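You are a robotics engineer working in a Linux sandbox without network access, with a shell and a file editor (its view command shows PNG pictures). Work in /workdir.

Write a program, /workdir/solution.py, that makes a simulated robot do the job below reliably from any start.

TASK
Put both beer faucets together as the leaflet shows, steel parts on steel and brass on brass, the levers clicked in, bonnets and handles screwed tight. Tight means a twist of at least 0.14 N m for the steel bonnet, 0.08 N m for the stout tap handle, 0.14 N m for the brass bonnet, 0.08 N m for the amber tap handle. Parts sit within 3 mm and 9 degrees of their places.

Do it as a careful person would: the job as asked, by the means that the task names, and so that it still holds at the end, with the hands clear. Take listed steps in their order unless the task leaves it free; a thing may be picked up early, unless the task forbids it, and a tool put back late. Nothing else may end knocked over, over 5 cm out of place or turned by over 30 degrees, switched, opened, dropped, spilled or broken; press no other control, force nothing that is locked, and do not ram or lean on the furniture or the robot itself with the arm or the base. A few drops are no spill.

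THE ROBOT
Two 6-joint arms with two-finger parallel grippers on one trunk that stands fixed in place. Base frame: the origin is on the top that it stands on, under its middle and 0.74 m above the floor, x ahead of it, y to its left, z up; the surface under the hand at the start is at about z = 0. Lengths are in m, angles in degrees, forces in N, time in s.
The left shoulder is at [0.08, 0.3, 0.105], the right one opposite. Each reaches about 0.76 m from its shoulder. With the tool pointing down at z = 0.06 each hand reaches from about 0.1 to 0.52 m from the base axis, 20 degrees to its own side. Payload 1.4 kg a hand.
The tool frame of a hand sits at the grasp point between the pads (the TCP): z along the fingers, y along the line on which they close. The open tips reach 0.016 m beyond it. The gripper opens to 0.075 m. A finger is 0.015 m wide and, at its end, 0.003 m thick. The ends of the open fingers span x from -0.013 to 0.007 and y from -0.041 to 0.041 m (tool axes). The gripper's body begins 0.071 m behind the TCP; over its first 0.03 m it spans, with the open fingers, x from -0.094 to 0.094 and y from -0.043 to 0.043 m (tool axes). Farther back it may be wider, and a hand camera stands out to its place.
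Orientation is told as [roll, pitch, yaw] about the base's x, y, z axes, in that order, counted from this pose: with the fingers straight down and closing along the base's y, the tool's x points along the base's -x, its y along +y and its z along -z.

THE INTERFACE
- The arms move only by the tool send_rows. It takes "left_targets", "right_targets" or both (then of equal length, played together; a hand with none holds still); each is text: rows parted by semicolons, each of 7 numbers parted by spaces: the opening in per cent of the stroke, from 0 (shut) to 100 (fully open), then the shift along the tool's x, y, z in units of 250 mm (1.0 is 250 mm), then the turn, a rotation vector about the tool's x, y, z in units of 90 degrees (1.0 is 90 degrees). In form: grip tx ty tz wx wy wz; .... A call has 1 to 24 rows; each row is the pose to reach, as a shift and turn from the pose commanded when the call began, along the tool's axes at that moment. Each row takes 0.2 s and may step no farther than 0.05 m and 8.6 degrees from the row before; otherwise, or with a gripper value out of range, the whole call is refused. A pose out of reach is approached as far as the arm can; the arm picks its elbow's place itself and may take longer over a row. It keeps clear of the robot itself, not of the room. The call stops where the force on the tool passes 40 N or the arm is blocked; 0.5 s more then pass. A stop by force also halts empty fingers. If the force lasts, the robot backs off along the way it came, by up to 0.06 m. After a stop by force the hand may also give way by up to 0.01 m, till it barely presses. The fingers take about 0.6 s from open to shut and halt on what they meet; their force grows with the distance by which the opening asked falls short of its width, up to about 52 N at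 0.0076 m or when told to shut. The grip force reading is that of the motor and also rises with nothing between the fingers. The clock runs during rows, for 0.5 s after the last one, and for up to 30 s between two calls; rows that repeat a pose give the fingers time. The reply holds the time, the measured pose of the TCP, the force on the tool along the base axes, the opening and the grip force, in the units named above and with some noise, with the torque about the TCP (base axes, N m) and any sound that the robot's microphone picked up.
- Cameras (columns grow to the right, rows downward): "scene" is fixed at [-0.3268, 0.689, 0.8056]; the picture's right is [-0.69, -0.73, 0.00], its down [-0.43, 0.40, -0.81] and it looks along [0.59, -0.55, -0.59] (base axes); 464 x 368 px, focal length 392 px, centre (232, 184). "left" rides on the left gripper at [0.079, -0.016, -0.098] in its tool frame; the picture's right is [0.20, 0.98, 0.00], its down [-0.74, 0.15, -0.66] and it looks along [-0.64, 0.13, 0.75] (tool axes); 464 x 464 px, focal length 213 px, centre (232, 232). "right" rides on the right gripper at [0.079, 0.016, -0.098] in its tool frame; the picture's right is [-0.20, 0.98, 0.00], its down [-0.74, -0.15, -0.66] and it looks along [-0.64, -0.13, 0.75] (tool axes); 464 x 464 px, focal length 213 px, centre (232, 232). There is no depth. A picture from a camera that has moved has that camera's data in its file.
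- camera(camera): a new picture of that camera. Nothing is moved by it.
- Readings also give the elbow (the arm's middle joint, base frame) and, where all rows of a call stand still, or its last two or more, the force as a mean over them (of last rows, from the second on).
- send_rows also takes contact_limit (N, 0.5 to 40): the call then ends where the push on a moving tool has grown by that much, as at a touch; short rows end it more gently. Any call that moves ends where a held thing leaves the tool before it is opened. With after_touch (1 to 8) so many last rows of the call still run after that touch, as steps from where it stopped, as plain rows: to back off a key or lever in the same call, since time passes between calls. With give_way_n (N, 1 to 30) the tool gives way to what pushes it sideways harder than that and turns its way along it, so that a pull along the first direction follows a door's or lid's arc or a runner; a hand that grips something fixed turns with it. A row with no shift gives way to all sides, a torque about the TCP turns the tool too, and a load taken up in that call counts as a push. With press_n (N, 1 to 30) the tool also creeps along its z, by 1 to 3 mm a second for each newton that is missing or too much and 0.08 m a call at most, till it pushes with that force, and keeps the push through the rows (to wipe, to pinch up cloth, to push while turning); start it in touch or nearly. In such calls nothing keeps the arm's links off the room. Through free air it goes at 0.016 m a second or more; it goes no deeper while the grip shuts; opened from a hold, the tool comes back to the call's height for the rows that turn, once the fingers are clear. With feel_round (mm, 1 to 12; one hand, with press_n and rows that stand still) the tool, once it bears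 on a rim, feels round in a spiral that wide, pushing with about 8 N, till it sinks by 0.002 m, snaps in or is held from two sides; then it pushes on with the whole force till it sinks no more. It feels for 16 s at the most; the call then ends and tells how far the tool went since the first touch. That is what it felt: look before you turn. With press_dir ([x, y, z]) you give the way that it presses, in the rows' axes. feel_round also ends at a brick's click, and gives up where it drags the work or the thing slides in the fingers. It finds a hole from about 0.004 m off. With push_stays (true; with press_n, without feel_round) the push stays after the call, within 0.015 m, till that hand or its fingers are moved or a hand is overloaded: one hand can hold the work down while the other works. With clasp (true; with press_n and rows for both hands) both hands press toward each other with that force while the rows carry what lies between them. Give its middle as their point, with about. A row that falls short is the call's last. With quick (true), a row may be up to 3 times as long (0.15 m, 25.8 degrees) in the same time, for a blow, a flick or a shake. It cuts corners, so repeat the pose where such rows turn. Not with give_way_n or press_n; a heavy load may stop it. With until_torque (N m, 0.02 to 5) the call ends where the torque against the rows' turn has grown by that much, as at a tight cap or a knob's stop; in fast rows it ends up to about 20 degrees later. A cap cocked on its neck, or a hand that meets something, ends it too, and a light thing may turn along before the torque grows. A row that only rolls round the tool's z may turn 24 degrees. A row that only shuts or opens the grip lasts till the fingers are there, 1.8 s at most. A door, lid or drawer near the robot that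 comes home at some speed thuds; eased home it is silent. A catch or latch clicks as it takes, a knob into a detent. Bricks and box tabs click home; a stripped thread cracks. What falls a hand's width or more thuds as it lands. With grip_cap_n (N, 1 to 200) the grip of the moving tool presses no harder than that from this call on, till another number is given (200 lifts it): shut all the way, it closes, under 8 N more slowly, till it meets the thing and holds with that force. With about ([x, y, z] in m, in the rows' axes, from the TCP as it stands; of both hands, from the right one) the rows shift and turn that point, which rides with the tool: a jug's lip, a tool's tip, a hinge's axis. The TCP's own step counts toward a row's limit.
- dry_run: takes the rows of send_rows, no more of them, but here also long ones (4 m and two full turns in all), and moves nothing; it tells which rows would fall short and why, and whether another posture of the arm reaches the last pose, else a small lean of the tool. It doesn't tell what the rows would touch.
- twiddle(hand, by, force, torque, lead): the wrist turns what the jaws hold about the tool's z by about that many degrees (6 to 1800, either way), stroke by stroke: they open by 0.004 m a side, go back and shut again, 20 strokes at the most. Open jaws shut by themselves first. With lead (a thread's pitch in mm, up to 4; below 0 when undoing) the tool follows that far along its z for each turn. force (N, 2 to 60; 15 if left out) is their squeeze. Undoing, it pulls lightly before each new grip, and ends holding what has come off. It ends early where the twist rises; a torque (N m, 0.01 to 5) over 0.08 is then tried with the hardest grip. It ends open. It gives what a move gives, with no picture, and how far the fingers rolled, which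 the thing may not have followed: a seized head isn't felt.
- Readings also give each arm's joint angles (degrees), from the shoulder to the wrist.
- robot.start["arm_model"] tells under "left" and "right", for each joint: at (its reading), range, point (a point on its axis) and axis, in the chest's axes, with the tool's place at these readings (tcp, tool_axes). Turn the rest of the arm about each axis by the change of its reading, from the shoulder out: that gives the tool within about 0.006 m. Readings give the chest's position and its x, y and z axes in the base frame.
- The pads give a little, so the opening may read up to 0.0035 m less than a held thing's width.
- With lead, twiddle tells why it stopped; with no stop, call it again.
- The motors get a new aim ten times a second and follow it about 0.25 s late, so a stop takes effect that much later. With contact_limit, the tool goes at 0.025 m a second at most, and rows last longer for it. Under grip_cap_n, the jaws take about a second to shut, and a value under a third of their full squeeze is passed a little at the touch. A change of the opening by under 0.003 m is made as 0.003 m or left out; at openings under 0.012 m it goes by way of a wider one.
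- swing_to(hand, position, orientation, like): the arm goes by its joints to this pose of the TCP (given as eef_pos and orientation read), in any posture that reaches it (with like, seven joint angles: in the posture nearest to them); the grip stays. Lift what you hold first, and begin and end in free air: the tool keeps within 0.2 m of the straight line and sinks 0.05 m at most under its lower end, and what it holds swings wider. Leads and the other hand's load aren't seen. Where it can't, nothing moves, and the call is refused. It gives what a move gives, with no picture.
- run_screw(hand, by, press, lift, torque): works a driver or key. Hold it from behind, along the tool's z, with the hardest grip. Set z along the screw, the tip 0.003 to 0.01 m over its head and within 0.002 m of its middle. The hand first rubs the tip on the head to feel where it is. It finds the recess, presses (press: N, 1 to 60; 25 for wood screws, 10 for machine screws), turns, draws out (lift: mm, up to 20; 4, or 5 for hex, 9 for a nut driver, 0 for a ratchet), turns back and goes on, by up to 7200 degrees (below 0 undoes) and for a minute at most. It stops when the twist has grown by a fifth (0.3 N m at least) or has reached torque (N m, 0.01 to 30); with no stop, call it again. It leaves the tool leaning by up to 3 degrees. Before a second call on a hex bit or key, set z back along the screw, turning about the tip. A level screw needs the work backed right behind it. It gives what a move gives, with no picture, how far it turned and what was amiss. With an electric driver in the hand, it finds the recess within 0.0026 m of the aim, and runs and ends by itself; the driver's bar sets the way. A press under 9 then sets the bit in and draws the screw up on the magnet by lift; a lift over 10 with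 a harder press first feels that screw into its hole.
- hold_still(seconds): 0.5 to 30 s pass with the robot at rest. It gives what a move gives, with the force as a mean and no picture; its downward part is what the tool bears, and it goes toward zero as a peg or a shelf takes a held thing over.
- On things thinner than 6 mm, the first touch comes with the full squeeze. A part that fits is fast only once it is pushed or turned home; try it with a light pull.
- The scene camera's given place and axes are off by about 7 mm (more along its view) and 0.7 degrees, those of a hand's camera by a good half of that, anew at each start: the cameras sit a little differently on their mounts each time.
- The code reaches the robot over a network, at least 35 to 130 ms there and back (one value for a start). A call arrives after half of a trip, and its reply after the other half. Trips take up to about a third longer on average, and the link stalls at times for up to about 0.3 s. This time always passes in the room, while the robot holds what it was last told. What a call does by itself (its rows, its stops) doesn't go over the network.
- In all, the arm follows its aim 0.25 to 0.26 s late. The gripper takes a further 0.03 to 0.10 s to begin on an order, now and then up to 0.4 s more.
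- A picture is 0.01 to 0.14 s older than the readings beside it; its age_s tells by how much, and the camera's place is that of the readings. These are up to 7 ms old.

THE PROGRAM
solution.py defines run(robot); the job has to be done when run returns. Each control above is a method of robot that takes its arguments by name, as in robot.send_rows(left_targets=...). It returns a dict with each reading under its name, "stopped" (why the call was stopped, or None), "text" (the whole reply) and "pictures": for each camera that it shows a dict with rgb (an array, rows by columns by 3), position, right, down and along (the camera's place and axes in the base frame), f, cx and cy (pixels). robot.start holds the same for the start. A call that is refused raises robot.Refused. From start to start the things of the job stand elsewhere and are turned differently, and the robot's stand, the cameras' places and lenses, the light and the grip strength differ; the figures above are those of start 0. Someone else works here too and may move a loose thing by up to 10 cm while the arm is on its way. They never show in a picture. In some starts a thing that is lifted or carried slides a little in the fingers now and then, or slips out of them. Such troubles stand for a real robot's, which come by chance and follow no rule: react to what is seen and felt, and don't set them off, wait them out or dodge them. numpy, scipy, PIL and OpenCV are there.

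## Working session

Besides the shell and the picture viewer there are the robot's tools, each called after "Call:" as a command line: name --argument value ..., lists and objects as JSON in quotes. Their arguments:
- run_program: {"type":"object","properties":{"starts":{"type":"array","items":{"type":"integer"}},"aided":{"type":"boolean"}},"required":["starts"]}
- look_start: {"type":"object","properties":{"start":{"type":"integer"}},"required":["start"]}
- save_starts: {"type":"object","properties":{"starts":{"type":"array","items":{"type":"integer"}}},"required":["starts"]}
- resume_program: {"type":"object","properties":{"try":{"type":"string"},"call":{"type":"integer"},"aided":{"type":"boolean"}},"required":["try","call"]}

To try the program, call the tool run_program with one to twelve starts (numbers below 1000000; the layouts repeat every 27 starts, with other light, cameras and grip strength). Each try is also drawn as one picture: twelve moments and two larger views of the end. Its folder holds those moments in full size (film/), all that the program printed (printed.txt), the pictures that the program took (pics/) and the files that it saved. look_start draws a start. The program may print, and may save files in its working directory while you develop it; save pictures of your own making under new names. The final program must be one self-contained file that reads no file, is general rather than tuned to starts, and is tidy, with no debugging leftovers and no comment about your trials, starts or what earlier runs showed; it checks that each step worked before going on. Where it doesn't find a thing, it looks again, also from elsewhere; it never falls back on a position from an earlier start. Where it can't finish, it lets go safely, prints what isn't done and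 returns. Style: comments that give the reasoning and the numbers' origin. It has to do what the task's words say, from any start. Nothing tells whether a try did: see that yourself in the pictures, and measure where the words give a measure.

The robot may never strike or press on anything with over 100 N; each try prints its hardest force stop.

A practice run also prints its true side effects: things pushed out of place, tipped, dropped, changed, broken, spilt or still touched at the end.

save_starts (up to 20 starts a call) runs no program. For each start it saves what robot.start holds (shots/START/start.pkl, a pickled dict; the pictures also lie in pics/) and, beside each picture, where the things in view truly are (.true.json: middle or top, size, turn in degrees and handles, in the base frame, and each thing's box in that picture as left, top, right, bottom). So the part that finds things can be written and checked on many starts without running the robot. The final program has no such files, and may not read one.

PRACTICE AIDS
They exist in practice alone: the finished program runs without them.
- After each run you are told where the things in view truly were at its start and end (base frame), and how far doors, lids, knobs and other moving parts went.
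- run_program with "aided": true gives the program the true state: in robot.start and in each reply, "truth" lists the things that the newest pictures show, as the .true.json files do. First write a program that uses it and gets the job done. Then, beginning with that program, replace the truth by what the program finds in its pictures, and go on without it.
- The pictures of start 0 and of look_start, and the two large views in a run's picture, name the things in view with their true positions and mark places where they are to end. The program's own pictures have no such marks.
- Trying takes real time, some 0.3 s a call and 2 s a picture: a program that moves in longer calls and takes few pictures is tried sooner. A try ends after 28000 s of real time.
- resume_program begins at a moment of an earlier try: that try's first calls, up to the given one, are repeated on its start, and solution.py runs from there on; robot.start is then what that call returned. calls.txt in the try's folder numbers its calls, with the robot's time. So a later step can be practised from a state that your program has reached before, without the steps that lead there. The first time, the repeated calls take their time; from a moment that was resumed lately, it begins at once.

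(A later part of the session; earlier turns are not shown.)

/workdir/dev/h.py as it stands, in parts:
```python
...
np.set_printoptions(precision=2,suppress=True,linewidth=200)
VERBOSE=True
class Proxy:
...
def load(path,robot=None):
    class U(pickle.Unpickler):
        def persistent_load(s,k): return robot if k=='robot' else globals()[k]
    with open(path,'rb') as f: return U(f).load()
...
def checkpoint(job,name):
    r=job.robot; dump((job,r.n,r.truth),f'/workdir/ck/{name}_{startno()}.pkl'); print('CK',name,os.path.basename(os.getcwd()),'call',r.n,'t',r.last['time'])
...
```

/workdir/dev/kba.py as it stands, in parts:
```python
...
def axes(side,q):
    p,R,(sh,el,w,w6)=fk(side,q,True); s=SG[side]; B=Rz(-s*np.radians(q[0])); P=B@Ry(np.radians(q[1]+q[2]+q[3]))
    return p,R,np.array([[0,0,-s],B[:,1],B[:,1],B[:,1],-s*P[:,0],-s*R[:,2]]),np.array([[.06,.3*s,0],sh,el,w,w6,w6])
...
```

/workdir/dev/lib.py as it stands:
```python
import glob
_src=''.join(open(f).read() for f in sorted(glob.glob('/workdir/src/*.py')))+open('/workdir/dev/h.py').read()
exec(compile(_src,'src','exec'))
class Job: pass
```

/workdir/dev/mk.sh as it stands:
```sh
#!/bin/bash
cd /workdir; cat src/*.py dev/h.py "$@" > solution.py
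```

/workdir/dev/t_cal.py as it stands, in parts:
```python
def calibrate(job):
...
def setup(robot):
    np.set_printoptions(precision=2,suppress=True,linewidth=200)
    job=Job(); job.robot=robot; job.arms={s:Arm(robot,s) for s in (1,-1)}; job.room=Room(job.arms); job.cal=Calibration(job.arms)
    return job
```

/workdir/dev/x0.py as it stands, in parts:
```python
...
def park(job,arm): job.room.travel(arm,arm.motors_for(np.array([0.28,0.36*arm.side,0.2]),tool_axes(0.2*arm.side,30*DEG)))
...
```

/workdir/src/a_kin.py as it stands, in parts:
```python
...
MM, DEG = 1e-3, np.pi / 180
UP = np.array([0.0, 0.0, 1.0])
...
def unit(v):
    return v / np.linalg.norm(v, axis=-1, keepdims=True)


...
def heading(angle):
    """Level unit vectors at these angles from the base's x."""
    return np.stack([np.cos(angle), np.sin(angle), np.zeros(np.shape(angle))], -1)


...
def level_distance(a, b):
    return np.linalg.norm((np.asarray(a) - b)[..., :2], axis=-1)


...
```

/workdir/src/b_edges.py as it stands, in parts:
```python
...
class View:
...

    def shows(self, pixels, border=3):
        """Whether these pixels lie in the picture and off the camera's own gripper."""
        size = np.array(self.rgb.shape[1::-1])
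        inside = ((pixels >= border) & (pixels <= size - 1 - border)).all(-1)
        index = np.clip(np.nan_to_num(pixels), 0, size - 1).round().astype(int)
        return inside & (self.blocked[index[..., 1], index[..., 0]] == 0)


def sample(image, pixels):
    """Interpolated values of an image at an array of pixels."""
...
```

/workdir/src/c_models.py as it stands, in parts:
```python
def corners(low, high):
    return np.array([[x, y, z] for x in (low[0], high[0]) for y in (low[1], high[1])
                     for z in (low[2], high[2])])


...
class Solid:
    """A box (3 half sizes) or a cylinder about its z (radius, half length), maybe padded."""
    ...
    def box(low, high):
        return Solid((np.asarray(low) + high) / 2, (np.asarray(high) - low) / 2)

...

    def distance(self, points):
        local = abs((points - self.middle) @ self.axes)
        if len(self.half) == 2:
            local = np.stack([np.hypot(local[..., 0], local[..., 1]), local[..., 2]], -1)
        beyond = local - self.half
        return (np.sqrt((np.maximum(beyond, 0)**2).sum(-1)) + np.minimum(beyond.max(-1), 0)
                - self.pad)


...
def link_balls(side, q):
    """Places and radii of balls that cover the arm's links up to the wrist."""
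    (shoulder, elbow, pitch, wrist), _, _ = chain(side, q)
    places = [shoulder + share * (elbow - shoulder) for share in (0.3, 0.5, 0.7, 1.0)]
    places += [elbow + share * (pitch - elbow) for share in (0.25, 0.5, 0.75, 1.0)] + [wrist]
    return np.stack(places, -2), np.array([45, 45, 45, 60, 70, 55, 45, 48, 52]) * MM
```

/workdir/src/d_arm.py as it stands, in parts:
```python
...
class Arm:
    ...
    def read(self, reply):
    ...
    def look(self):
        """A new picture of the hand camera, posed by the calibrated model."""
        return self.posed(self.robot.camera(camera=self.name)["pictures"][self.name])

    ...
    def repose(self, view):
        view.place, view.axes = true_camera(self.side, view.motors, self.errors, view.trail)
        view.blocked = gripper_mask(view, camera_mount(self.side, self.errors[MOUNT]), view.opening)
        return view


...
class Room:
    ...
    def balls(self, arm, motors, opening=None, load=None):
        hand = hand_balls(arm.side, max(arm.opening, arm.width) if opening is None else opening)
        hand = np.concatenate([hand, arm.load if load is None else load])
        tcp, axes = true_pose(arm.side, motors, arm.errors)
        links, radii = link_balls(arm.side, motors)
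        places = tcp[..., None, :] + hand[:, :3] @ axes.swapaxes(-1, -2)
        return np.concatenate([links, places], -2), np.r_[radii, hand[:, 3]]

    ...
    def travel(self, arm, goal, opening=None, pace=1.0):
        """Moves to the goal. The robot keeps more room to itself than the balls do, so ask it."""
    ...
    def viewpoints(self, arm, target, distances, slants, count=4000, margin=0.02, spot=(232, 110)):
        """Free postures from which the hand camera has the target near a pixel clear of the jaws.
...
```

View /workdir/tmp/m.png

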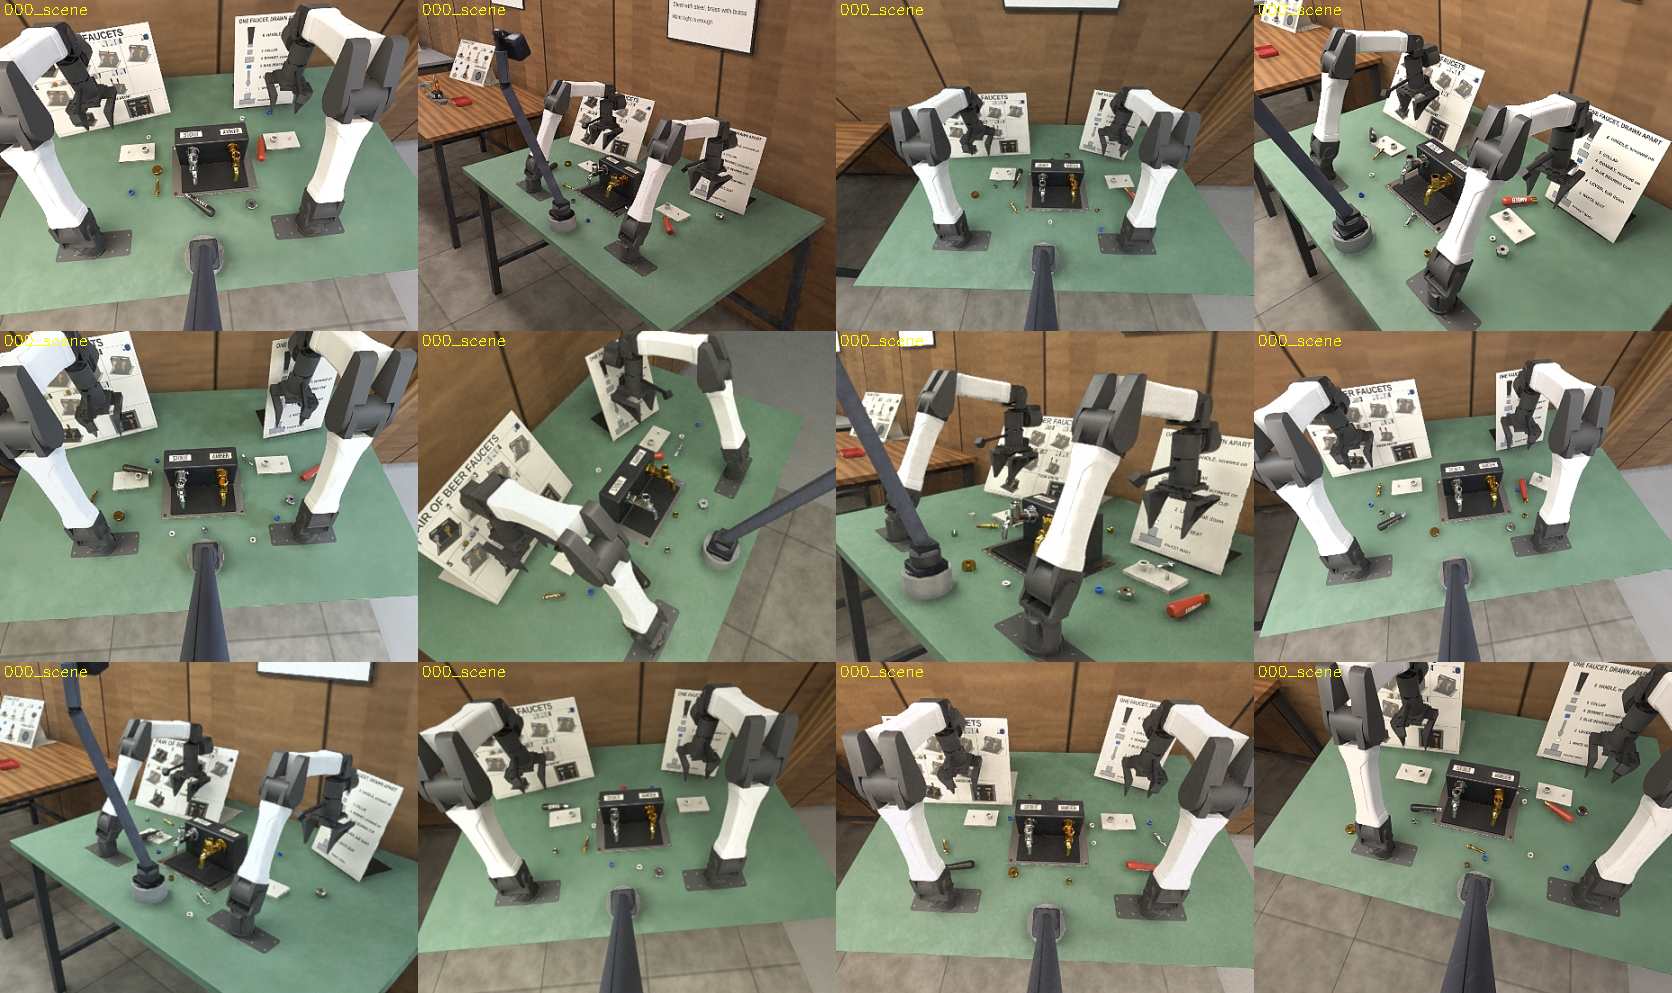

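```bash
cd /workdir && python3 - <<'E'
s=open('src/b_edges.py').read()
s=s.replace('''    def shows(self, pixels, border=3):''','''    def silhouette(self, bodies):
        """A mask of the pixels covered by convex bodies, each given by its corners."""
        mask = np.zeros(self.rgb.shape[:2], np.uint8)
        for points in bodies:
            depth = (points - self.place) @ self.axes[:, 2] - 0.01
            front, back = depth > 0, depth <= 0
            if front.any():
                share = (depth[front, None] / (depth[front, None] - depth[back]))[..., None]
                cut = points[front, None] + share * (points[back] - points[front, None])
                pixels = self.pixels(np.r_[points[front], cut.reshape(-1, 3)])
                cv2.fillConvexPoly(mask, cv2.convexHull((4 * pixels).astype(np.int32)), 1, shift=2)
        return mask

    def shows(self, pixels, border=3):''')
open('src/b_edges.py','w').write(s)
s=open('src/c_models.py').read()
s=s.replace('''    def distance(self, points):
        local = abs(''','''    def hull(self, margin=0.0):
        half = self.half + self.pad + margin
        if len(half) == 3:
            return corners(-half, half) @ self.axes.T + self.middle
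        rim = half[0] * heading(np.arange(0, 360, 30) * DEG)
        return np.r_[rim - half[1] * UP, rim + half[1] * UP] @ self.axes.T + self.middle

    def distance(self, points):
        local = abs(''')
open('src/c_models.py','w').write(s)
E
cat > dev/t_sur.py <<'E'
BALL=unit(np.array([v for v in np.ndindex(3,3,3) if v!=(1,1,1)])-1.0)
def bodies(job,arm):
    out=[s.hull(2*MM) for n in('robot','stand') for s in job.room.solids[n]]
    for a in job.arms.values():
        p,r=job.room.balls(a,a.motors)
        if a is arm: p,r=p[:7],r[:7]
        else: keep=r>0.009; p,r=p[keep],r[keep]
        out+=list(p[:,None]+1.1*r[:,None,None]*BALL)
    return out
def survey(job):
    G=np.stack(np.meshgrid(np.arange(-0.01,0.535,0.015),np.arange(-0.465,0.47,0.015),[0.005]),-1).reshape(-1,3)
    G=G[job.room.distance(G,('cards',))>0.012]; seen=[]; tried=np.zeros(len(G))
    def add(v):
        way=v.place-G; d=np.linalg.norm(way,axis=1); px=v.pixels(G); ok=v.shows(px,8)&(sample(v.hidden,px)==0)&(d<0.36)&(way[:,2]>0.55*d)&((G-v.place)@v.axes[:,2]>0.02)
        seen.append(np.where(ok[:,None],way/d[:,None],np.nan))
    def cover():
        S=np.array(seen); n=np.isfinite(S[...,0]).sum(0); m=np.nansum(S,0)/np.maximum(n,1)[:,None]
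        spread=np.sqrt(np.nansum((S-m)**2,(0,2)))
        return np.minimum(n,1)*0.5+np.minimum(spread/0.35,1)*0.5
    for v in job.views: add(v)
    n0=len(job.views)
    for arm in job.arms.values():
        for it in range(25):
            need=(1-cover())*(tried<2)*(G[:,1]*arm.side>-0.03)
            if need.max()<0.15: break
            D=level_distance(G[:,None],G[need>0]); dens=np.exp(-(D/0.09)**2)@need[need>0]*(need>0.15); k=dens.argmax(); c=G[k]; tried[level_distance(G,c)<0.025]+=1
            m,e,sl=job.room.viewpoints(arm,c,(0.2,0.3),(0,45*DEG),count=8000,spot=(232,130))
            if len(m):
                ray=e[:,None]+np.linspace(0.1,0.93,12)[:,None]*(c-e)[:,None]; p,r=link_balls(arm.side,m)
                ok=(job.room.distance(ray,('cards',)).min(1)>0.002)&((np.linalg.norm(ray[:,:,None]-p[:,None,:7],axis=-1)-r[:7]).min((1,2))>0)
                m,e,sl=m[ok],e[ok],sl[ok]
            if not len(m): continue
            old=np.array([s[k] for s in seen if np.isfinite(s[k,0])]+[[9,9,9]])
            score=np.minimum(np.linalg.norm(unit(e-c)[:,None]-old,axis=-1).min(1),0.6)-0.3*sl-0.1*abs(m-arm.motors).max(1)
            for j in np.argsort(-score)[:3]:
                try: job.room.travel(arm,m[j])
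                except Trouble as ex: continue
                v=arm.look(); v.hidden=v.silhouette(bodies(job,arm)); add(v); job.views.append(v); break
        park(job,arm)
    c=cover(); print('survey',len(job.views)-n0,'unseen',(c<0.4).sum(),'once',(c<0.7).sum(),'t',job.robot.last['time'])
def run(robot):
    job=setup(Proxy(robot)); look=Arm.look
    def lk(self):
        v=look(self); v.others={a.side:(a.motors.copy(),a.width) for a in job.arms.values()}; return v
    Arm.look=lk
    calibrate(job)
    now={a.side:(a.motors,a.width) for a in job.arms.values()}
    for v in job.views:
        if not hasattr(v,'others'): v.others={a.side:(Arm(job.robot,a.side).motors,0.075) for a in job.arms.values()}
        for a in job.arms.values(): a.motors,a.width=v.others[a.side]
        job.arms[v.side].repose(v); v.hidden=v.silhouette(bodies(job,job.arms[v.side]))
    for a in job.arms.values(): a.motors,a.width=now[a.side]
    job.room.solids['cards'].append(Solid.box((-0.3,-0.7,0),(0.8,0.7,0.04)))
    job.room.solids['low']=[job.room.solids['cards'].pop()]
    d=job.room.distance
    Room_distance=Room.distance
    Room.distance=lambda s,p,ignore=(),beyond=0.05:Room_distance(s,p,tuple(ignore)+(('low',) if 'cards' in ignore else ()),beyond)
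    survey(job)
    for v in job.views: v.rgb=v.rgb.astype(np.uint8)
    job.cal.sightings=job.cal.sightings; checkpoint(job,'sur')
E
sed -i 's/^    for arm in arms.values(): print((arm.errors.*$//; s/^    print(.stand.,cal.stand.*$//' dev/t_cal.py; sed -i 's/^VERBOSE=True/VERBOSE=False/' dev/h.py
dev/mk.sh dev/t_cal.py dev/x0.py dev/t_sur.py
```

```text
(no output)
```

Call:
run_program --starts '[5]' --aided true

```text
start 5: the program ran to its end; ended at 278 s after 192 calls; force stops 0; side effects: none; picture: runs/028_start5/film.png
truly, at the start (base frame, m): lever seat middle [0.08, 0.099, 0.005], turned -91.0 degrees; bearing cup middle [0.354, 0.159, 0.006], turned 44.0 degrees; steel collar middle [0.086, -0.001, 0.007], turned 90.0 degrees; steel lever middle [0.336, -0.167, 0.007], turned 33.0 degrees; steel bonnet middle [0.169, -0.286, 0.009], turned 80.0 degrees; stout tap handle middle [0.307, 0.218, 0.021], turned 174.0 degrees; brass lever middle [0.215, 0.364, 0.007], turned -14.0 degrees; brass bonnet middle [0.146, 0.268, 0.009], turned -115.0 degrees; amber tap handle middle [0.271, -0.388, 0.011], turned -143.0 degrees; faucet parts card middle [0.526, -0.347, 0.142], turned -80.0 degrees; drying board middle [0.31, -0.255, 0.014], turned -90.0 degrees; drying board middle [0.279, 0.244, 0.014], turned -87.0 degrees; leaflet middle [0.556, 0.391, 0.133], turned -75.0 degrees
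truly, at the end (base frame, m): lever seat middle [0.08, 0.099, 0.005], turned -91.0 degrees; steel collar middle [0.086, -0.001, 0.007], turned 90.0 degrees; steel lever middle [0.336, -0.167, 0.007], turned 33.0 degrees; steel bonnet middle [0.169, -0.286, 0.009], turned 80.0 degrees; stout tap handle middle [0.307, 0.218, 0.021], turned 174.0 degrees; brass lever middle [0.215, 0.364, 0.007], turned -14.0 degrees; brass bonnet middle [0.146, 0.268, 0.009], turned -115.0 degrees; amber tap handle middle [0.271, -0.388, 0.011], turned -143.0 degrees; drying board middle [0.31, -0.255, 0.014], turned -90.0 degrees; drying board middle [0.279, 0.244, 0.014], turned -87.0 degrees; faucet parts card middle [0.526, -0.347, 0.142], turned -80.0 degrees; leaflet middle [0.556, 0.391, 0.133], turned -75.0 degrees
left 12 12 cost 106/84
right 12 12 cost 238/156
survey 33 unseen 0 once 3 t 277.6
CK sur 028_start5 call 192 t 277.6
```

```bash
cd /workdir && cat > dev/an2.py <<'E'
exec(open('/workdir/dev/lib.py').read())
import sys
def ld(k,name='sur'):
    job,n,truth=load(f'/workdir/ck/{name}_{k}.pkl'); job.truth=truth
    for v in job.views: v.rgb=v.rgb.astype(np.float32)
    return job
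def ortho(job,z=0.004,res=1*MM):
    G=np.stack(np.meshgrid(np.arange(0.62,-0.06,-res),np.arange(0.52,-0.52,-res),[z],indexing='ij'),-1)[:,:,0]
    best=np.full(G.shape[:2],-9.); im=np.zeros(G.shape,np.float32)
    for v in job.views:
        way=v.place-G; d=np.linalg.norm(way,axis=-1); px=v.pixels(G); ok=v.shows(px,4)&(sample(v.hidden,px)==0)&((G-v.place)@v.axes[:,2]>0.02)
        q=np.where(ok,way[...,2]/d-1.0*d,-9); m=q>best; im[m]=sample(v.rgb,px)[m]; best=np.maximum(best,q)
    return im
if __name__=='__main__':
    job=ld(sys.argv[1]); im=ortho(job); cv2.imwrite('/workdir/tmp/m.png',cv2.resize(im[...,::-1],None,fx=1.5,fy=1.5))
    for n,L in job.truth.items():
        for t in L: print(n,t['centre'],t['tilt'],t['yaw'])
E
python3 dev/an2.py 5; ls -la ck | tail -3; df -h /workdir | tail -1
```

```text
lever seat [0.08, 0.099, 0.005] 0 -91.0
lever seat [0.047, -0.145, 0.005] 0 20.0
bearing cup [0.354, 0.159, 0.006] 0 44.0
bearing cup [0.112, -0.232, 0.006] 0 35.0
steel collar [0.086, -0.001, 0.007] 0 90.0
steel lever [0.336, -0.167, 0.007] 94 33.0
steel bonnet [0.169, -0.286, 0.009] 0 80.0
stout tap handle [0.307, 0.218, 0.021] 87 174.0
brass lever [0.215, 0.364, 0.007] 94 -14.0
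brass bonnet [0.146, 0.268, 0.009] 0 -115.0
amber tap handle [0.271, -0.388, 0.011] 88 -143.0
faucet parts card [0.526, -0.347, 0.142] 0 -80.0
drying board [0.31, -0.255, 0.014] 0 -90.0
drying board [0.279, 0.244, 0.014] 0 -87.0
leaflet [0.556, 0.391, 0.133] 0 -75.0
brass collar [0.37, -0.054, 0.007] 0 61.0
-rw-r--r--  1 agent agent 67217503 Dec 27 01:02 seat_1.pkl
-rw-r--r--  1 agent agent 61430912 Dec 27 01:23 sur_5.pkl
-rw-r--r--  1 agent agent 67216547 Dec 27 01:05 top_1.pkl
/dev/vda        252G  3.9G   78G   5% /
[ WARN:0@4.856] global loadsave.cpp:1063 imwrite_ Unsupported depth image for selected encoder is fallbacked to CV_8U.
```

View /workdir/tmp/m.png

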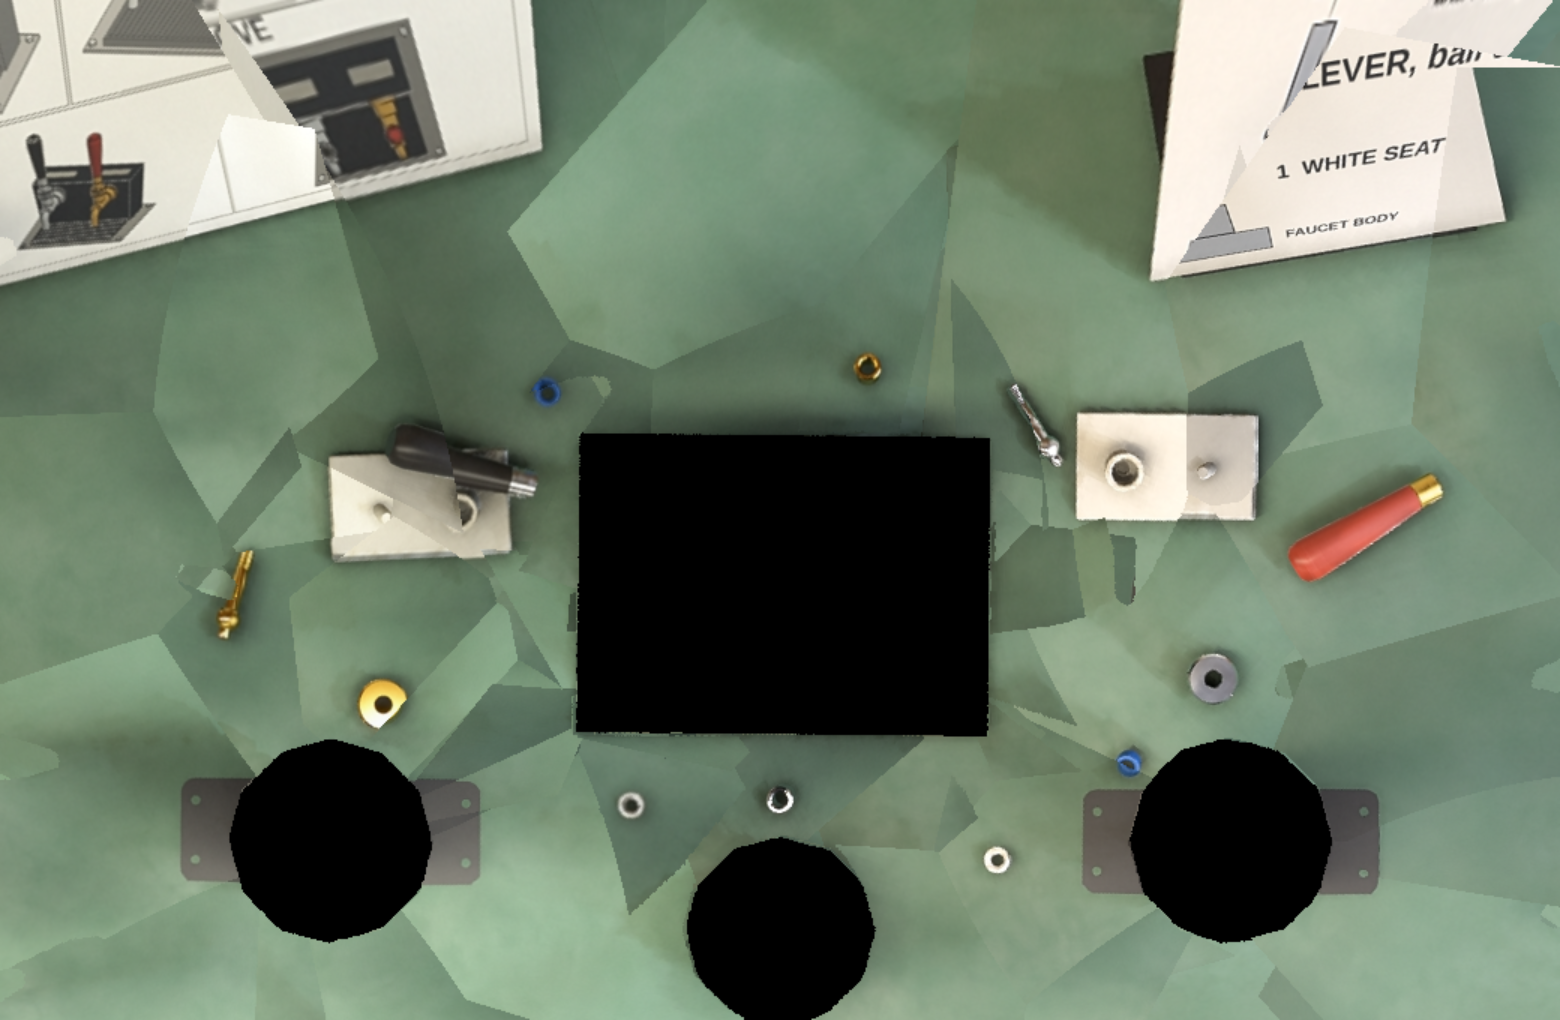

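Call:
run_program --starts '[0,1,2,3,4,6,8,9,10,11,12,13]' --aided true

```text
start 0: the program ran to its end; ended at 265 s after 189 calls; force stops 0; side effects: none; picture: runs/029_start0/film.png
truly, at the start (base frame, m): bearing cup middle [0.45, 0.145, 0.006], turned -171.0 degrees; lever seat middle [0.326, -0.376, 0.005], turned -149.0 degrees; steel lever middle [0.339, -0.099, 0.009], turned -74.0 degrees; steel bonnet middle [0.179, -0.209, 0.009], turned 149.0 degrees; stout tap handle middle [0.168, 0.202, 0.012], turned -19.0 degrees; brass lever middle [0.295, 0.218, 0.007], turned -65.0 degrees; brass bonnet middle [0.394, 0.18, 0.009], turned -73.0 degrees; amber tap handle middle [0.402, -0.305, 0.011], turned -30.0 degrees; drying board middle [0.36, 0.305, 0.014], turned -90.0 degrees; drying board middle [0.338, -0.228, 0.014], turned -76.0 degrees; faucet parts card middle [0.581, -0.264, 0.142], turned -99.0 degrees; leaflet middle [0.597, 0.41, 0.133], turned -77.0 degrees
truly, at the end (base frame, m): lever seat middle [0.326, -0.376, 0.005], turned -149.0 degrees; steel bonnet middle [0.179, -0.209, 0.009], turned 149.0 degrees; stout tap handle middle [0.168, 0.202, 0.012], turned -19.0 degrees; brass lever middle [0.232, 0.292, 0.007], turned -132.0 degrees; brass bonnet middle [0.394, 0.18, 0.009], turned -73.0 degrees; amber tap handle middle [0.402, -0.305, 0.011], turned -30.0 degrees; drying board middle [0.36, 0.305, 0.014], turned -90.0 degrees; drying board middle [0.338, -0.228, 0.014], turned -76.0 degrees; faucet parts card middle [0.581, -0.264, 0.142], turned -99.0 degrees; leaflet middle [0.597, 0.41, 0.133], turned -77.0 degrees
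left 12 14 cost 84/84
right 12 12 cost 220/156
survey 30 unseen 0 once 23 t 265.3
CK sur 029_start0 call 189 t 265.3

start 1: the program ran to its end; ended at 283 s after 184 calls; force stops 0; side effects: none; picture: runs/029_start1/film.png
truly, at the start (base frame, m): lever seat middle [0.424, 0.169, 0.005], turned 100.0 degrees; steel collar middle [0.44, 0.054, 0.007], turned 103.0 degrees; lever seat middle [0.482, -0.186, 0.005], turned 127.0 degrees; bearing cup middle [0.5, -0.296, 0.006], turned 45.0 degrees; steel bonnet middle [0.133, -0.151, 0.009], turned 83.0 degrees; stout tap handle middle [0.147, 0.002, 0.013], turned 138.0 degrees; brass lever middle [0.217, 0.132, 0.007], turned 0.0 degrees; brass bonnet middle [0.28, 0.133, 0.009], turned 102.0 degrees; amber tap handle middle [0.332, -0.225, 0.011], turned -107.0 degrees; drying board middle [0.36, -0.305, 0.014], turned -90.0 degrees; drying board middle [0.36, 0.205, 0.014], turned -90.0 degrees; leaflet middle [0.597, 0.315, 0.133], turned -78.0 degrees; faucet parts card middle [0.614, -0.28, 0.142], turned -89.0 degrees
truly, at the end (base frame, m): lever seat middle [0.482, -0.186, 0.005], turned 127.0 degrees; bearing cup middle [0.5, -0.296, 0.006], turned 45.0 degrees; steel bonnet middle [0.133, -0.151, 0.009], turned 83.0 degrees; stout tap handle middle [0.147, 0.002, 0.013], turned 138.0 degrees; brass lever middle [0.217, 0.132, 0.007], turned 0.0 degrees; brass bonnet middle [0.28, 0.133, 0.009], turned 102.0 degrees; amber tap handle middle [0.332, -0.225, 0.011], turned -107.0 degrees; drying board middle [0.36, -0.305, 0.014], turned -90.0 degrees; drying board middle [0.36, 0.205, 0.014], turned -90.0 degrees; leaflet middle [0.597, 0.315, 0.133], turned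 -78.0 degrees; faucet parts card middle [0.614, -0.28, 0.142], turned -89.0 degrees
left 12 12 cost 86/84
right 12 12 cost 185/156
survey 31 unseen 0 once 1 t 282.7
CK sur 029_start1 call 184 t 282.7

start 2: the program ran to its end; ended at 291 s after 194 calls; force stops 0; side effects: none; picture: runs/029_start2/film.png
truly, at the start (base frame, m): bearing cup middle [0.423, 0.172, 0.006], turned 57.0 degrees; steel bonnet middle [0.469, -0.34, 0.009], turned 119.0 degrees; stout tap handle middle [0.199, 0.406, 0.011], turned 114.0 degrees; brass lever middle [0.175, 0.225, 0.007], turned -80.0 degrees; brass bonnet middle [0.299, 0.401, 0.009], turned -169.0 degrees; amber tap handle middle [0.279, -0.257, 0.011], turned -28.0 degrees; drying board middle [0.36, 0.305, 0.014], turned -90.0 degrees; drying board middle [0.36, -0.205, 0.014], turned -90.0 degrees; faucet parts card middle [0.603, -0.26, 0.142], turned -82.0 degrees; leaflet middle [0.595, 0.436, 0.133], turned -78.0 degrees
truly, at the end (base frame, m): steel bonnet middle [0.469, -0.34, 0.009], turned 119.0 degrees; stout tap handle middle [0.199, 0.406, 0.011], turned 114.0 degrees; brass lever middle [0.175, 0.225, 0.007], turned -80.0 degrees; brass bonnet middle [0.299, 0.401, 0.009], turned -169.0 degrees; amber tap handle middle [0.279, -0.257, 0.011], turned -28.0 degrees; drying board middle [0.36, 0.305, 0.014], turned -90.0 degrees; drying board middle [0.36, -0.205, 0.014], turned -90.0 degrees; leaflet middle [0.595, 0.436, 0.133], turned -78.0 degrees; faucet parts card middle [0.603, -0.26, 0.142], turned -82.0 degrees
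left 12 13 cost 174/84
right 12 12 cost 283/156
survey 32 unseen 0 once 5 t 291.4
CK sur 029_start2 call 194 t 291.4

start 3: the program ran to its end; ended at 266 s after 178 calls; force stops 0; side effects: none; picture: runs/029_start3/film.png
truly, at the start (base frame, m): steel collar middle [0.288, 0.227, 0.007], turned 121.0 degrees; lever seat middle [0.409, -0.131, 0.005], turned -28.0 degrees; steel bonnet middle [0.487, -0.116, 0.009], turned 22.0 degrees; stout tap handle middle [0.333, 0.133, 0.012], turned -100.0 degrees; brass lever middle [0.189, 0.128, 0.007], turned 130.0 degrees; brass bonnet middle [0.243, 0.307, 0.009], turned -167.0 degrees; amber tap handle middle [0.243, -0.387, 0.011], turned 114.0 degrees; drying board middle [0.329, -0.348, 0.014], turned -87.0 degrees; drying board middle [0.36, 0.205, 0.014], turned -90.0 degrees; faucet parts card middle [0.573, -0.321, 0.142], turned -110.0 degrees; leaflet middle [0.575, 0.303, 0.133], turned -85.0 degrees
truly, at the end (base frame, m): lever seat middle [0.131, -0.023, 0.005], turned -157.0 degrees; lever seat middle [0.409, -0.131, 0.005], turned -28.0 degrees; steel bonnet middle [0.487, -0.116, 0.009], turned 22.0 degrees; stout tap handle middle [0.333, 0.133, 0.012], turned -100.0 degrees; brass lever middle [0.189, 0.128, 0.007], turned 130.0 degrees; brass bonnet middle [0.243, 0.307, 0.009], turned -167.0 degrees; amber tap handle middle [0.243, -0.387, 0.011], turned 114.0 degrees; drying board middle [0.329, -0.348, 0.014], turned -87.0 degrees; drying board middle [0.36, 0.205, 0.014], turned -90.0 degrees; faucet parts card middle [0.573, -0.321, 0.142], turned -110.0 degrees; leaflet middle [0.575, 0.303, 0.133], turned -85.0 degrees
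left 12 12 cost 92/84
right 12 12 cost 266/156
survey 28 unseen 0 once 0 t 266.0
CK sur 029_start3 call 178 t 266.0

start 4: the program crashed; ended at 47 s after 38 calls; force stops 0; side effects: none; picture: runs/029_start4/film.png
truly, at the start (base frame, m): lever seat middle [0.176, 0.203, 0.005], turned 146.0 degrees; bearing cup middle [0.102, 0.139, 0.006], turned -9.0 degrees; lever seat middle [0.279, -0.246, 0.005], turned 28.0 degrees; brass collar middle [0.117, -0.173, 0.007], turned 15.0 degrees; steel lever middle [0.156, -0.041, 0.007], turned 130.0 degrees; steel bonnet middle [0.266, -0.294, 0.009], turned 162.0 degrees; stout tap handle middle [0.298, 0.403, 0.016], turned 149.0 degrees; brass lever middle [0.253, 0.289, 0.009], turned 139.0 degrees; brass bonnet middle [0.356, 0.17, 0.009], turned -87.0 degrees; amber tap handle middle [0.444, -0.195, 0.011], turned 55.0 degrees; drying board middle [0.355, -0.247, 0.014], turned -100.0 degrees; drying board middle [0.31, 0.313, 0.014], turned -85.0 degrees; leaflet middle [0.545, 0.351, 0.133], turned -86.0 degrees; faucet parts card middle [0.592, -0.352, 0.142], turned -93.0 degrees
truly, at the end (base frame, m): lever seat middle [0.176, 0.203, 0.005], turned 146.0 degrees; bearing cup middle [0.102, 0.139, 0.006], turned -9.0 degrees; lever seat middle [0.279, -0.246, 0.005], turned 28.0 degrees; bearing cup middle [0.201, -0.223, 0.006], turned -48.0 degrees; brass collar middle [0.117, -0.173, 0.007], turned 15.0 degrees; steel lever middle [0.156, -0.041, 0.007], turned 130.0 degrees; steel bonnet middle [0.266, -0.294, 0.009], turned 162.0 degrees; stout tap handle middle [0.298, 0.403, 0.016], turned 149.0 degrees; brass bonnet middle [0.356, 0.17, 0.009], turned -87.0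 degrees; amber tap handle middle [0.444, -0.195, 0.011], turned 55.0 degrees; drying board middle [0.355, -0.247, 0.014], turned -100.0 degrees; faucet parts card middle [0.592, -0.352, 0.142], turned -93.0 degrees; drying board middle [0.31, 0.313, 0.014], turned -85.0 degrees
Traceback (most recent call last):
  File "solution.py", line 1227, in run
    calibrate(job)
    ~~~~~~~~~^^^^^
  File "solution.py", line 1120, in calibrate
    room.travel(arm,motors[k]); used.append(motors[k])
    ~~~~~~~~~~~^^^^^^^^^^^^^^^
  File "solution.py", line 879, in travel
    raise Trouble(f"the {arm.name} arm was stopped on its way: {stop}")
<run_path>.Trouble: the left arm was stopped on its way: stopped in row 10 (left hand): the arm was blocked (forearm on the robot's body); the commanded pose is now the measured one

start 6: the program ran to its end; ended at 264 s after 184 calls; force stops 0; side effects: none; picture: runs/029_start6/film.png
truly, at the start (base frame, m): lever seat middle [0.458, -0.087, 0.005], turned 75.0 degrees; bearing cup middle [0.254, 0.275, 0.006], turned -152.0 degrees; steel collar middle [0.131, 0.065, 0.007], turned 46.0 degrees; lever seat middle [0.282, -0.368, 0.005], turned -5.0 degrees; brass collar middle [0.161, -0.055, 0.007], turned 51.0 degrees; steel lever middle [0.264, -0.297, 0.007], turned -87.0 degrees; steel bonnet middle [0.102, -0.132, 0.009], turned -155.0 degrees; stout tap handle middle [0.175, 0.166, 0.011], turned -110.0 degrees; brass lever middle [0.333, 0.333, 0.007], turned -145.0 degrees; amber tap handle middle [0.341, -0.22, 0.012], turned -60.0 degrees; drying board middle [0.36, -0.305, 0.014], turned -90.0 degrees; faucet parts card middle [0.522, -0.361, 0.142], turned -106.0 degrees; drying board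 middle [0.36, 0.205, 0.014], turned -90.0 degrees; leaflet middle [0.568, 0.226, 0.133], turned -83.0 degrees
truly, at the end (base frame, m): lever seat middle [0.458, -0.087, 0.005], turned 75.0 degrees; bearing cup middle [0.254, 0.275, 0.006], turned -152.0 degrees; steel collar middle [0.131, 0.065, 0.007], turned 46.0 degrees; lever seat middle [0.282, -0.368, 0.005], turned -5.0 degrees; bearing cup middle [0.256, -0.453, 0.006], turned 162.0 degrees; brass collar middle [0.161, -0.055, 0.007], turned 51.0 degrees; steel lever middle [0.264, -0.297, 0.007], turned -87.0 degrees; steel bonnet middle [0.102, -0.132, 0.009], turned -155.0 degrees; brass bonnet middle [0.161, 0.228, 0.009], turned -128.0 degrees; amber tap handle middle [0.341, -0.22, 0.012], turned -60.0 degrees; drying board middle [0.36, -0.305, 0.014], turned -90.0 degrees; faucet parts card middle [0.522, -0.361, 0.142], turned -106.0 degrees; leaflet middle [0.568, 0.226, 0.133], turned -83.0 degrees
left 12 12 cost 125/84
right 12 12 cost 261/156
survey 30 unseen 0 once 0 t 263.8
CK sur 029_start6 call 184 t 263.8

start 8: the program ran to its end; ended at 252 s after 172 calls; force stops 0; side effects: none; picture: runs/029_start8/film.png
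truly, at the start (base frame, m): lever seat middle [0.292, 0.314, 0.005], turned -156.0 degrees; steel collar middle [0.176, 0.211, 0.007], turned 157.0 degrees; lever seat middle [0.125, -0.102, 0.005], turned 24.0 degrees; bearing cup middle [0.253, -0.246, 0.006], turned 17.0 degrees; brass collar middle [0.509, -0.049, 0.007], turned 114.0 degrees; steel lever middle [0.437, -0.275, 0.011], turned 0.0 degrees; steel bonnet middle [0.278, -0.294, 0.009], turned 100.0 degrees; stout tap handle middle [0.412, 0.092, 0.011], turned -106.0 degrees; brass lever middle [0.275, 0.201, 0.007], turned 129.0 degrees; brass bonnet middle [0.106, 0.017, 0.009], turned 169.0 degrees; amber tap handle middle [0.335, -0.399, 0.011], turned -91.0 degrees; drying board middle [0.386, -0.284, 0.014], turned -90.0 degrees; drying board middle [0.367, 0.208, 0.014], turned -89.0 degrees; faucet parts card middle [0.565, -0.253, 0.142], turned -88.0 degrees; leaflet middle [0.604, 0.331, 0.133], turned -75.0 degrees
truly, at the end (base frame, m): lever seat middle [0.292, 0.314, 0.005], turned -156.0 degrees; bearing cup middle [0.103, 0.197, 0.006], turned -94.0 degrees; steel collar middle [0.176, 0.211, 0.007], turned 157.0 degrees; lever seat middle [0.125, -0.102, 0.005], turned 24.0 degrees; bearing cup middle [0.253, -0.246, 0.006], turned 17.0 degrees; brass collar middle [0.509, -0.049, 0.007], turned 114.0 degrees; steel lever middle [0.437, -0.275, 0.011], turned 0.0 degrees; steel bonnet middle [0.278, -0.294, 0.009], turned 100.0 degrees; stout tap handle middle [0.412, 0.092, 0.011], turned -106.0 degrees; brass lever middle [0.275, 0.201, 0.007], turned 129.0 degrees; brass bonnet middle [0.106, 0.017, 0.009], turned 169.0 degrees; amber tap handle middle [0.335, -0.399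, 0.011], turned -91.0 degrees; drying board middle [0.386, -0.284, 0.014], turned -90.0 degrees; drying board middle [0.367, 0.208, 0.014], turned -89.0 degrees; faucet parts card middle [0.565, -0.253, 0.142], turned -88.0 degrees; leaflet middle [0.604, 0.331, 0.133], turned -75.0 degrees
left 12 12 cost 75/84
right 12 12 cost 186/156
survey 27 unseen 0 once 11 t 251.9
CK sur 029_start8 call 172 t 251.9

start 9: the program ran to its end; ended at 245 s after 176 calls; force stops 0; side effects: none; picture: runs/029_start9/film.png
truly, at the start (base frame, m): bearing cup middle [0.292, 0.291, 0.006], turned -149.0 degrees; steel collar middle [0.254, 0.245, 0.007], turned 47.0 degrees; lever seat middle [0.418, -0.222, 0.005], turned -13.0 degrees; bearing cup middle [0.279, -0.283, 0.006], turned 56.0 degrees; steel lever middle [0.44, -0.034, 0.007], turned -50.0 degrees; steel bonnet middle [0.129, -0.21, 0.009], turned 1.0 degrees; stout tap handle middle [0.212, 0.205, 0.011], turned -147.0 degrees; brass lever middle [0.356, 0.265, 0.007], turned 160.0 degrees; brass bonnet middle [0.148, 0.057, 0.009], turned 147.0 degrees; amber tap handle middle [0.27, -0.304, 0.011], turned 83.0 degrees; leaflet middle [0.573, 0.268, 0.133], turned -83.0 degrees; drying board middle [0.36, 0.155, 0.014], turned -90.0 degrees; drying board middle [0.293, -0.406, 0.014], turned -127.0 degrees; faucet parts card middle [0.592, -0.357, 0.142], turned -81.0 degrees
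truly, at the end (base frame, m): lever seat middle [0.239, 0.207, 0.005], turned -92.0 degrees; steel collar middle [0.254, 0.245, 0.007], turned 47.0 degrees; lever seat middle [0.418, -0.222, 0.005], turned -13.0 degrees; bearing cup middle [0.279, -0.283, 0.006], turned 56.0 degrees; steel lever middle [0.44, -0.034, 0.007], turned -50.0 degrees; steel bonnet middle [0.129, -0.21, 0.009], turned 1.0 degrees; stout tap handle middle [0.212, 0.205, 0.011], turned -147.0 degrees; brass lever middle [0.356, 0.265, 0.007], turned 160.0 degrees; brass bonnet middle [0.148, 0.057, 0.009], turned 147.0 degrees; amber tap handle middle [0.27, -0.304, 0.011], turned 83.0 degrees; drying board middle [0.293, -0.406, 0.014], turned -127.0 degrees; drying board middle [0.36, 0.155, 0.014], turned -90.0 degrees; leaflet middle [0.573, 0.268, 0.133], turned -83.0 degrees; faucet parts card middle [0.592, -0.357, 0.142], turned -81.0 degrees
left 12 12 cost 187/84
right 12 12 cost 313/156
survey 28 unseen 4 once 25 t 245.1
CK sur 029_start9 call 176 t 245.1

start 10: the program ran to its end; ended at 294 s after 199 calls; force stops 0; side effects: none; picture: runs/029_start10/film.png
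truly, at the start (base frame, m): steel collar middle [0.321, 0.416, 0.007], turned 83.0 degrees; lever seat middle [0.007, -0.161, 0.005], turned 147.0 degrees; bearing cup middle [0.448, -0.131, 0.006], turned 143.0 degrees; brass collar middle [0.095, 0.014, 0.007], turned 141.0 degrees; steel lever middle [0.083, -0.133, 0.007], turned -115.0 degrees; steel bonnet middle [0.335, -0.361, 0.009], turned -136.0 degrees; stout tap handle middle [0.226, 0.275, 0.021], turned -88.0 degrees; brass lever middle [0.361, 0.334, 0.007], turned -101.0 degrees; brass bonnet middle [0.402, 0.103, 0.009], turned -82.0 degrees; amber tap handle middle [0.332, -0.143, 0.012], turned -79.0 degrees; leaflet middle [0.517, 0.394, 0.133], turned -80.0 degrees; faucet parts card middle [0.58, -0.323, 0.142], turned -111.0 degrees; drying board middle [0.246, 0.279, 0.014], turned -87.0 degrees; drying board middle [0.26, -0.222, 0.014], turned -89.0 degrees
truly, at the end (base frame, m): steel collar middle [0.321, 0.416, 0.007], turned 83.0 degrees; lever seat middle [0.007, -0.161, 0.005], turned 147.0 degrees; bearing cup middle [0.448, -0.131, 0.006], turned 143.0 degrees; brass collar middle [0.095, 0.014, 0.007], turned 141.0 degrees; steel lever middle [0.083, -0.133, 0.007], turned -115.0 degrees; steel bonnet middle [0.335, -0.361, 0.009], turned -136.0 degrees; stout tap handle middle [0.226, 0.275, 0.021], turned -88.0 degrees; brass lever middle [0.361, 0.334, 0.007], turned -101.0 degrees; amber tap handle middle [0.332, -0.143, 0.012], turned -79.0 degrees; drying board middle [0.246, 0.279, 0.014], turned -87.0 degrees; drying board middle [0.26, -0.222, 0.014], turned -89.0 degrees; leaflet middle [0.517, 0.394, 0.133], turned -80.0 degrees; faucet parts card middle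 [0.58, -0.323, 0.142], turned -111.0 degrees
left 12 13 cost 107/84
right 12 12 cost 294/156
survey 32 unseen 0 once 5 t 294.2
CK sur 029_start10 call 199 t 294.2

start 11: the program ran to its end; ended at 266 s after 192 calls; force stops 0; side effects: none; picture: runs/029_start11/film.png
truly, at the start (base frame, m): steel collar middle [0.195, 0.229, 0.007], turned 122.0 degrees; bearing cup middle [0.466, -0.154, 0.006], turned 61.0 degrees; steel lever middle [0.435, -0.138, 0.007], turned -87.0 degrees; steel bonnet middle [0.089, -0.121, 0.009], turned -92.0 degrees; stout tap handle middle [0.391, 0.25, 0.011], turned -1.0 degrees; brass lever middle [0.214, 0.121, 0.007], turned -14.0 degrees; drying board middle [0.36, -0.305, 0.014], turned -90.0 degrees; drying board middle [0.338, 0.207, 0.014], turned -83.0 degrees; leaflet middle [0.598, 0.325, 0.133], turned -76.0 degrees; faucet parts card middle [0.61, -0.347, 0.142], turned -106.0 degrees
truly, at the end (base frame, m): steel collar middle [0.195, 0.229, 0.007], turned 122.0 degrees; bearing cup middle [0.466, -0.154, 0.006], turned 61.0 degrees; steel lever middle [0.435, -0.138, 0.007], turned -87.0 degrees; steel bonnet middle [0.089, -0.121, 0.009], turned -92.0 degrees; stout tap handle middle [0.391, 0.25, 0.011], turned -1.0 degrees; brass lever middle [0.214, 0.121, 0.007], turned -14.0 degrees; drying board middle [0.36, -0.305, 0.014], turned -90.0 degrees; drying board middle [0.338, 0.207, 0.014], turned -83.0 degrees; faucet parts card middle [0.61, -0.347, 0.142], turned -106.0 degrees; leaflet middle [0.598, 0.325, 0.133], turned -76.0 degrees
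left 12 12 cost 147/84
right 12 12 cost 364/156
survey 33 unseen 0 once 2 t 265.5
CK sur 029_start11 call 192 t 265.5

start 12: the program ran to its end; ended at 235 s after 170 calls; force stops 0; side effects: none; picture: runs/029_start12/film.png
truly, at the start (base frame, m): bearing cup middle [0.362, 0.149, 0.006], turned -121.0 degrees; steel collar middle [0.474, 0.08, 0.007], turned 169.0 degrees; lever seat middle [0.341, -0.157, 0.005], turned 155.0 degrees; bearing cup middle [0.359, -0.373, 0.006], turned -149.0 degrees; brass collar middle [0.126, -0.067, 0.007], turned 85.0 degrees; steel lever middle [0.29, -0.389, 0.007], turned -142.0 degrees; stout tap handle middle [0.163, 0.291, 0.011], turned 15.0 degrees; brass lever middle [0.233, 0.357, 0.007], turned 31.0 degrees; brass bonnet middle [0.149, 0.109, 0.009], turned 48.0 degrees; amber tap handle middle [0.182, -0.306, 0.011], turned -178.0 degrees; drying board middle [0.36, 0.255, 0.014], turned -90.0 degrees; drying board middle [0.36, -0.255, 0.014], turned -90.0 degrees; leaflet middle [0.526, 0.359, 0.133], turned -90.0 degrees; faucet parts card middle [0.633, -0.329, 0.142], turned -110.0 degrees
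truly, at the end (base frame, m): bearing cup middle [0.362, 0.149, 0.006], turned -121.0 degrees; bearing cup middle [0.359, -0.373, 0.006], turned -149.0 degrees; brass collar middle [0.126, -0.067, 0.007], turned 85.0 degrees; steel lever middle [0.29, -0.389, 0.007], turned -142.0 degrees; steel bonnet middle [0.452, -0.026, 0.009], turned -76.0 degrees; stout tap handle middle [0.163, 0.291, 0.011], turned 15.0 degrees; brass lever middle [0.233, 0.357, 0.007], turned 31.0 degrees; brass bonnet middle [0.149, 0.109, 0.009], turned 48.0 degrees; amber tap handle middle [0.182, -0.306, 0.011], turned -178.0 degrees; drying board middle [0.36, 0.255, 0.014], turned -90.0 degrees; drying board middle [0.36, -0.255, 0.014], turned -90.0 degrees; leaflet middle [0.526, 0.359, 0.133], turned -90.0 degrees; faucet parts card middle [0.633, -0.329, 0.142], turned -110.0 degrees
left 12 12 cost 140/84
right 12 12 cost 237/156
survey 28 unseen 0 once 34 t 235.1
CK sur 029_start12 call 170 t 235.1

start 13: the program ran to its end; ended at 270 s after 180 calls; force stops 0; side effects: none; picture: runs/029_start13/film.png
truly, at the start (base frame, m): steel collar middle [0.173, 0.241, 0.007], turned -81.0 degrees; lever seat middle [0.146, -0.143, 0.005], turned -45.0 degrees; bearing cup middle [0.131, -0.25, 0.006], turned 130.0 degrees; brass collar middle [0.071, 0.039, 0.007], turned -146.0 degrees; steel lever middle [0.391, -0.086, 0.007], turned -100.0 degrees; steel bonnet middle [0.338, -0.293, 0.009], turned -17.0 degrees; stout tap handle middle [0.226, 0.214, 0.013], turned -170.0 degrees; brass lever middle [0.126, 0.025, 0.007], turned -107.0 degrees; brass bonnet middle [0.098, 0.427, 0.009], turned 164.0 degrees; amber tap handle middle [0.319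, -0.217, 0.011], turned -24.0 degrees; drying board middle [0.36, 0.305, 0.014], turned -90.0 degrees; drying board middle [0.387, -0.2, 0.014], turned -94.0 degrees; leaflet middle [0.57, 0.387, 0.133], turned -85.0 degrees; faucet parts card middle [0.623, -0.249, 0.142], turned -93.0 degrees
truly, at the end (base frame, m): steel collar middle [0.173, 0.241, 0.007], turned -81.0 degrees; lever seat middle [0.146, -0.143, 0.005], turned -45.0 degrees; bearing cup middle [0.131, -0.25, 0.006], turned 130.0 degrees; brass collar middle [0.071, 0.039, 0.007], turned -146.0 degrees; steel lever middle [0.391, -0.086, 0.007], turned -100.0 degrees; steel bonnet middle [0.338, -0.293, 0.009], turned -17.0 degrees; stout tap handle middle [0.226, 0.214, 0.013], turned -170.0 degrees; brass lever middle [0.126, 0.025, 0.007], turned -107.0 degrees; brass bonnet middle [0.098, 0.427, 0.009], turned 164.0 degrees; amber tap handle middle [0.319, -0.217, 0.011], turned -24.0 degrees; drying board middle [0.36, 0.305, 0.014], turned -90.0 degrees; drying board middle [0.387, -0.2, 0.014], turned -94.0 degrees; leaflet middle [0.57, 0.387, 0.133], turned -85.0 degrees; faucet parts card middle [0.623, -0.249, 0.142], turned -93.0 degrees
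left 12 12 cost 179/84
right 12 12 cost 276/156
survey 29 unseen 0 once 4 t 269.6
CK sur 029_start13 call 180 t 269.6
```

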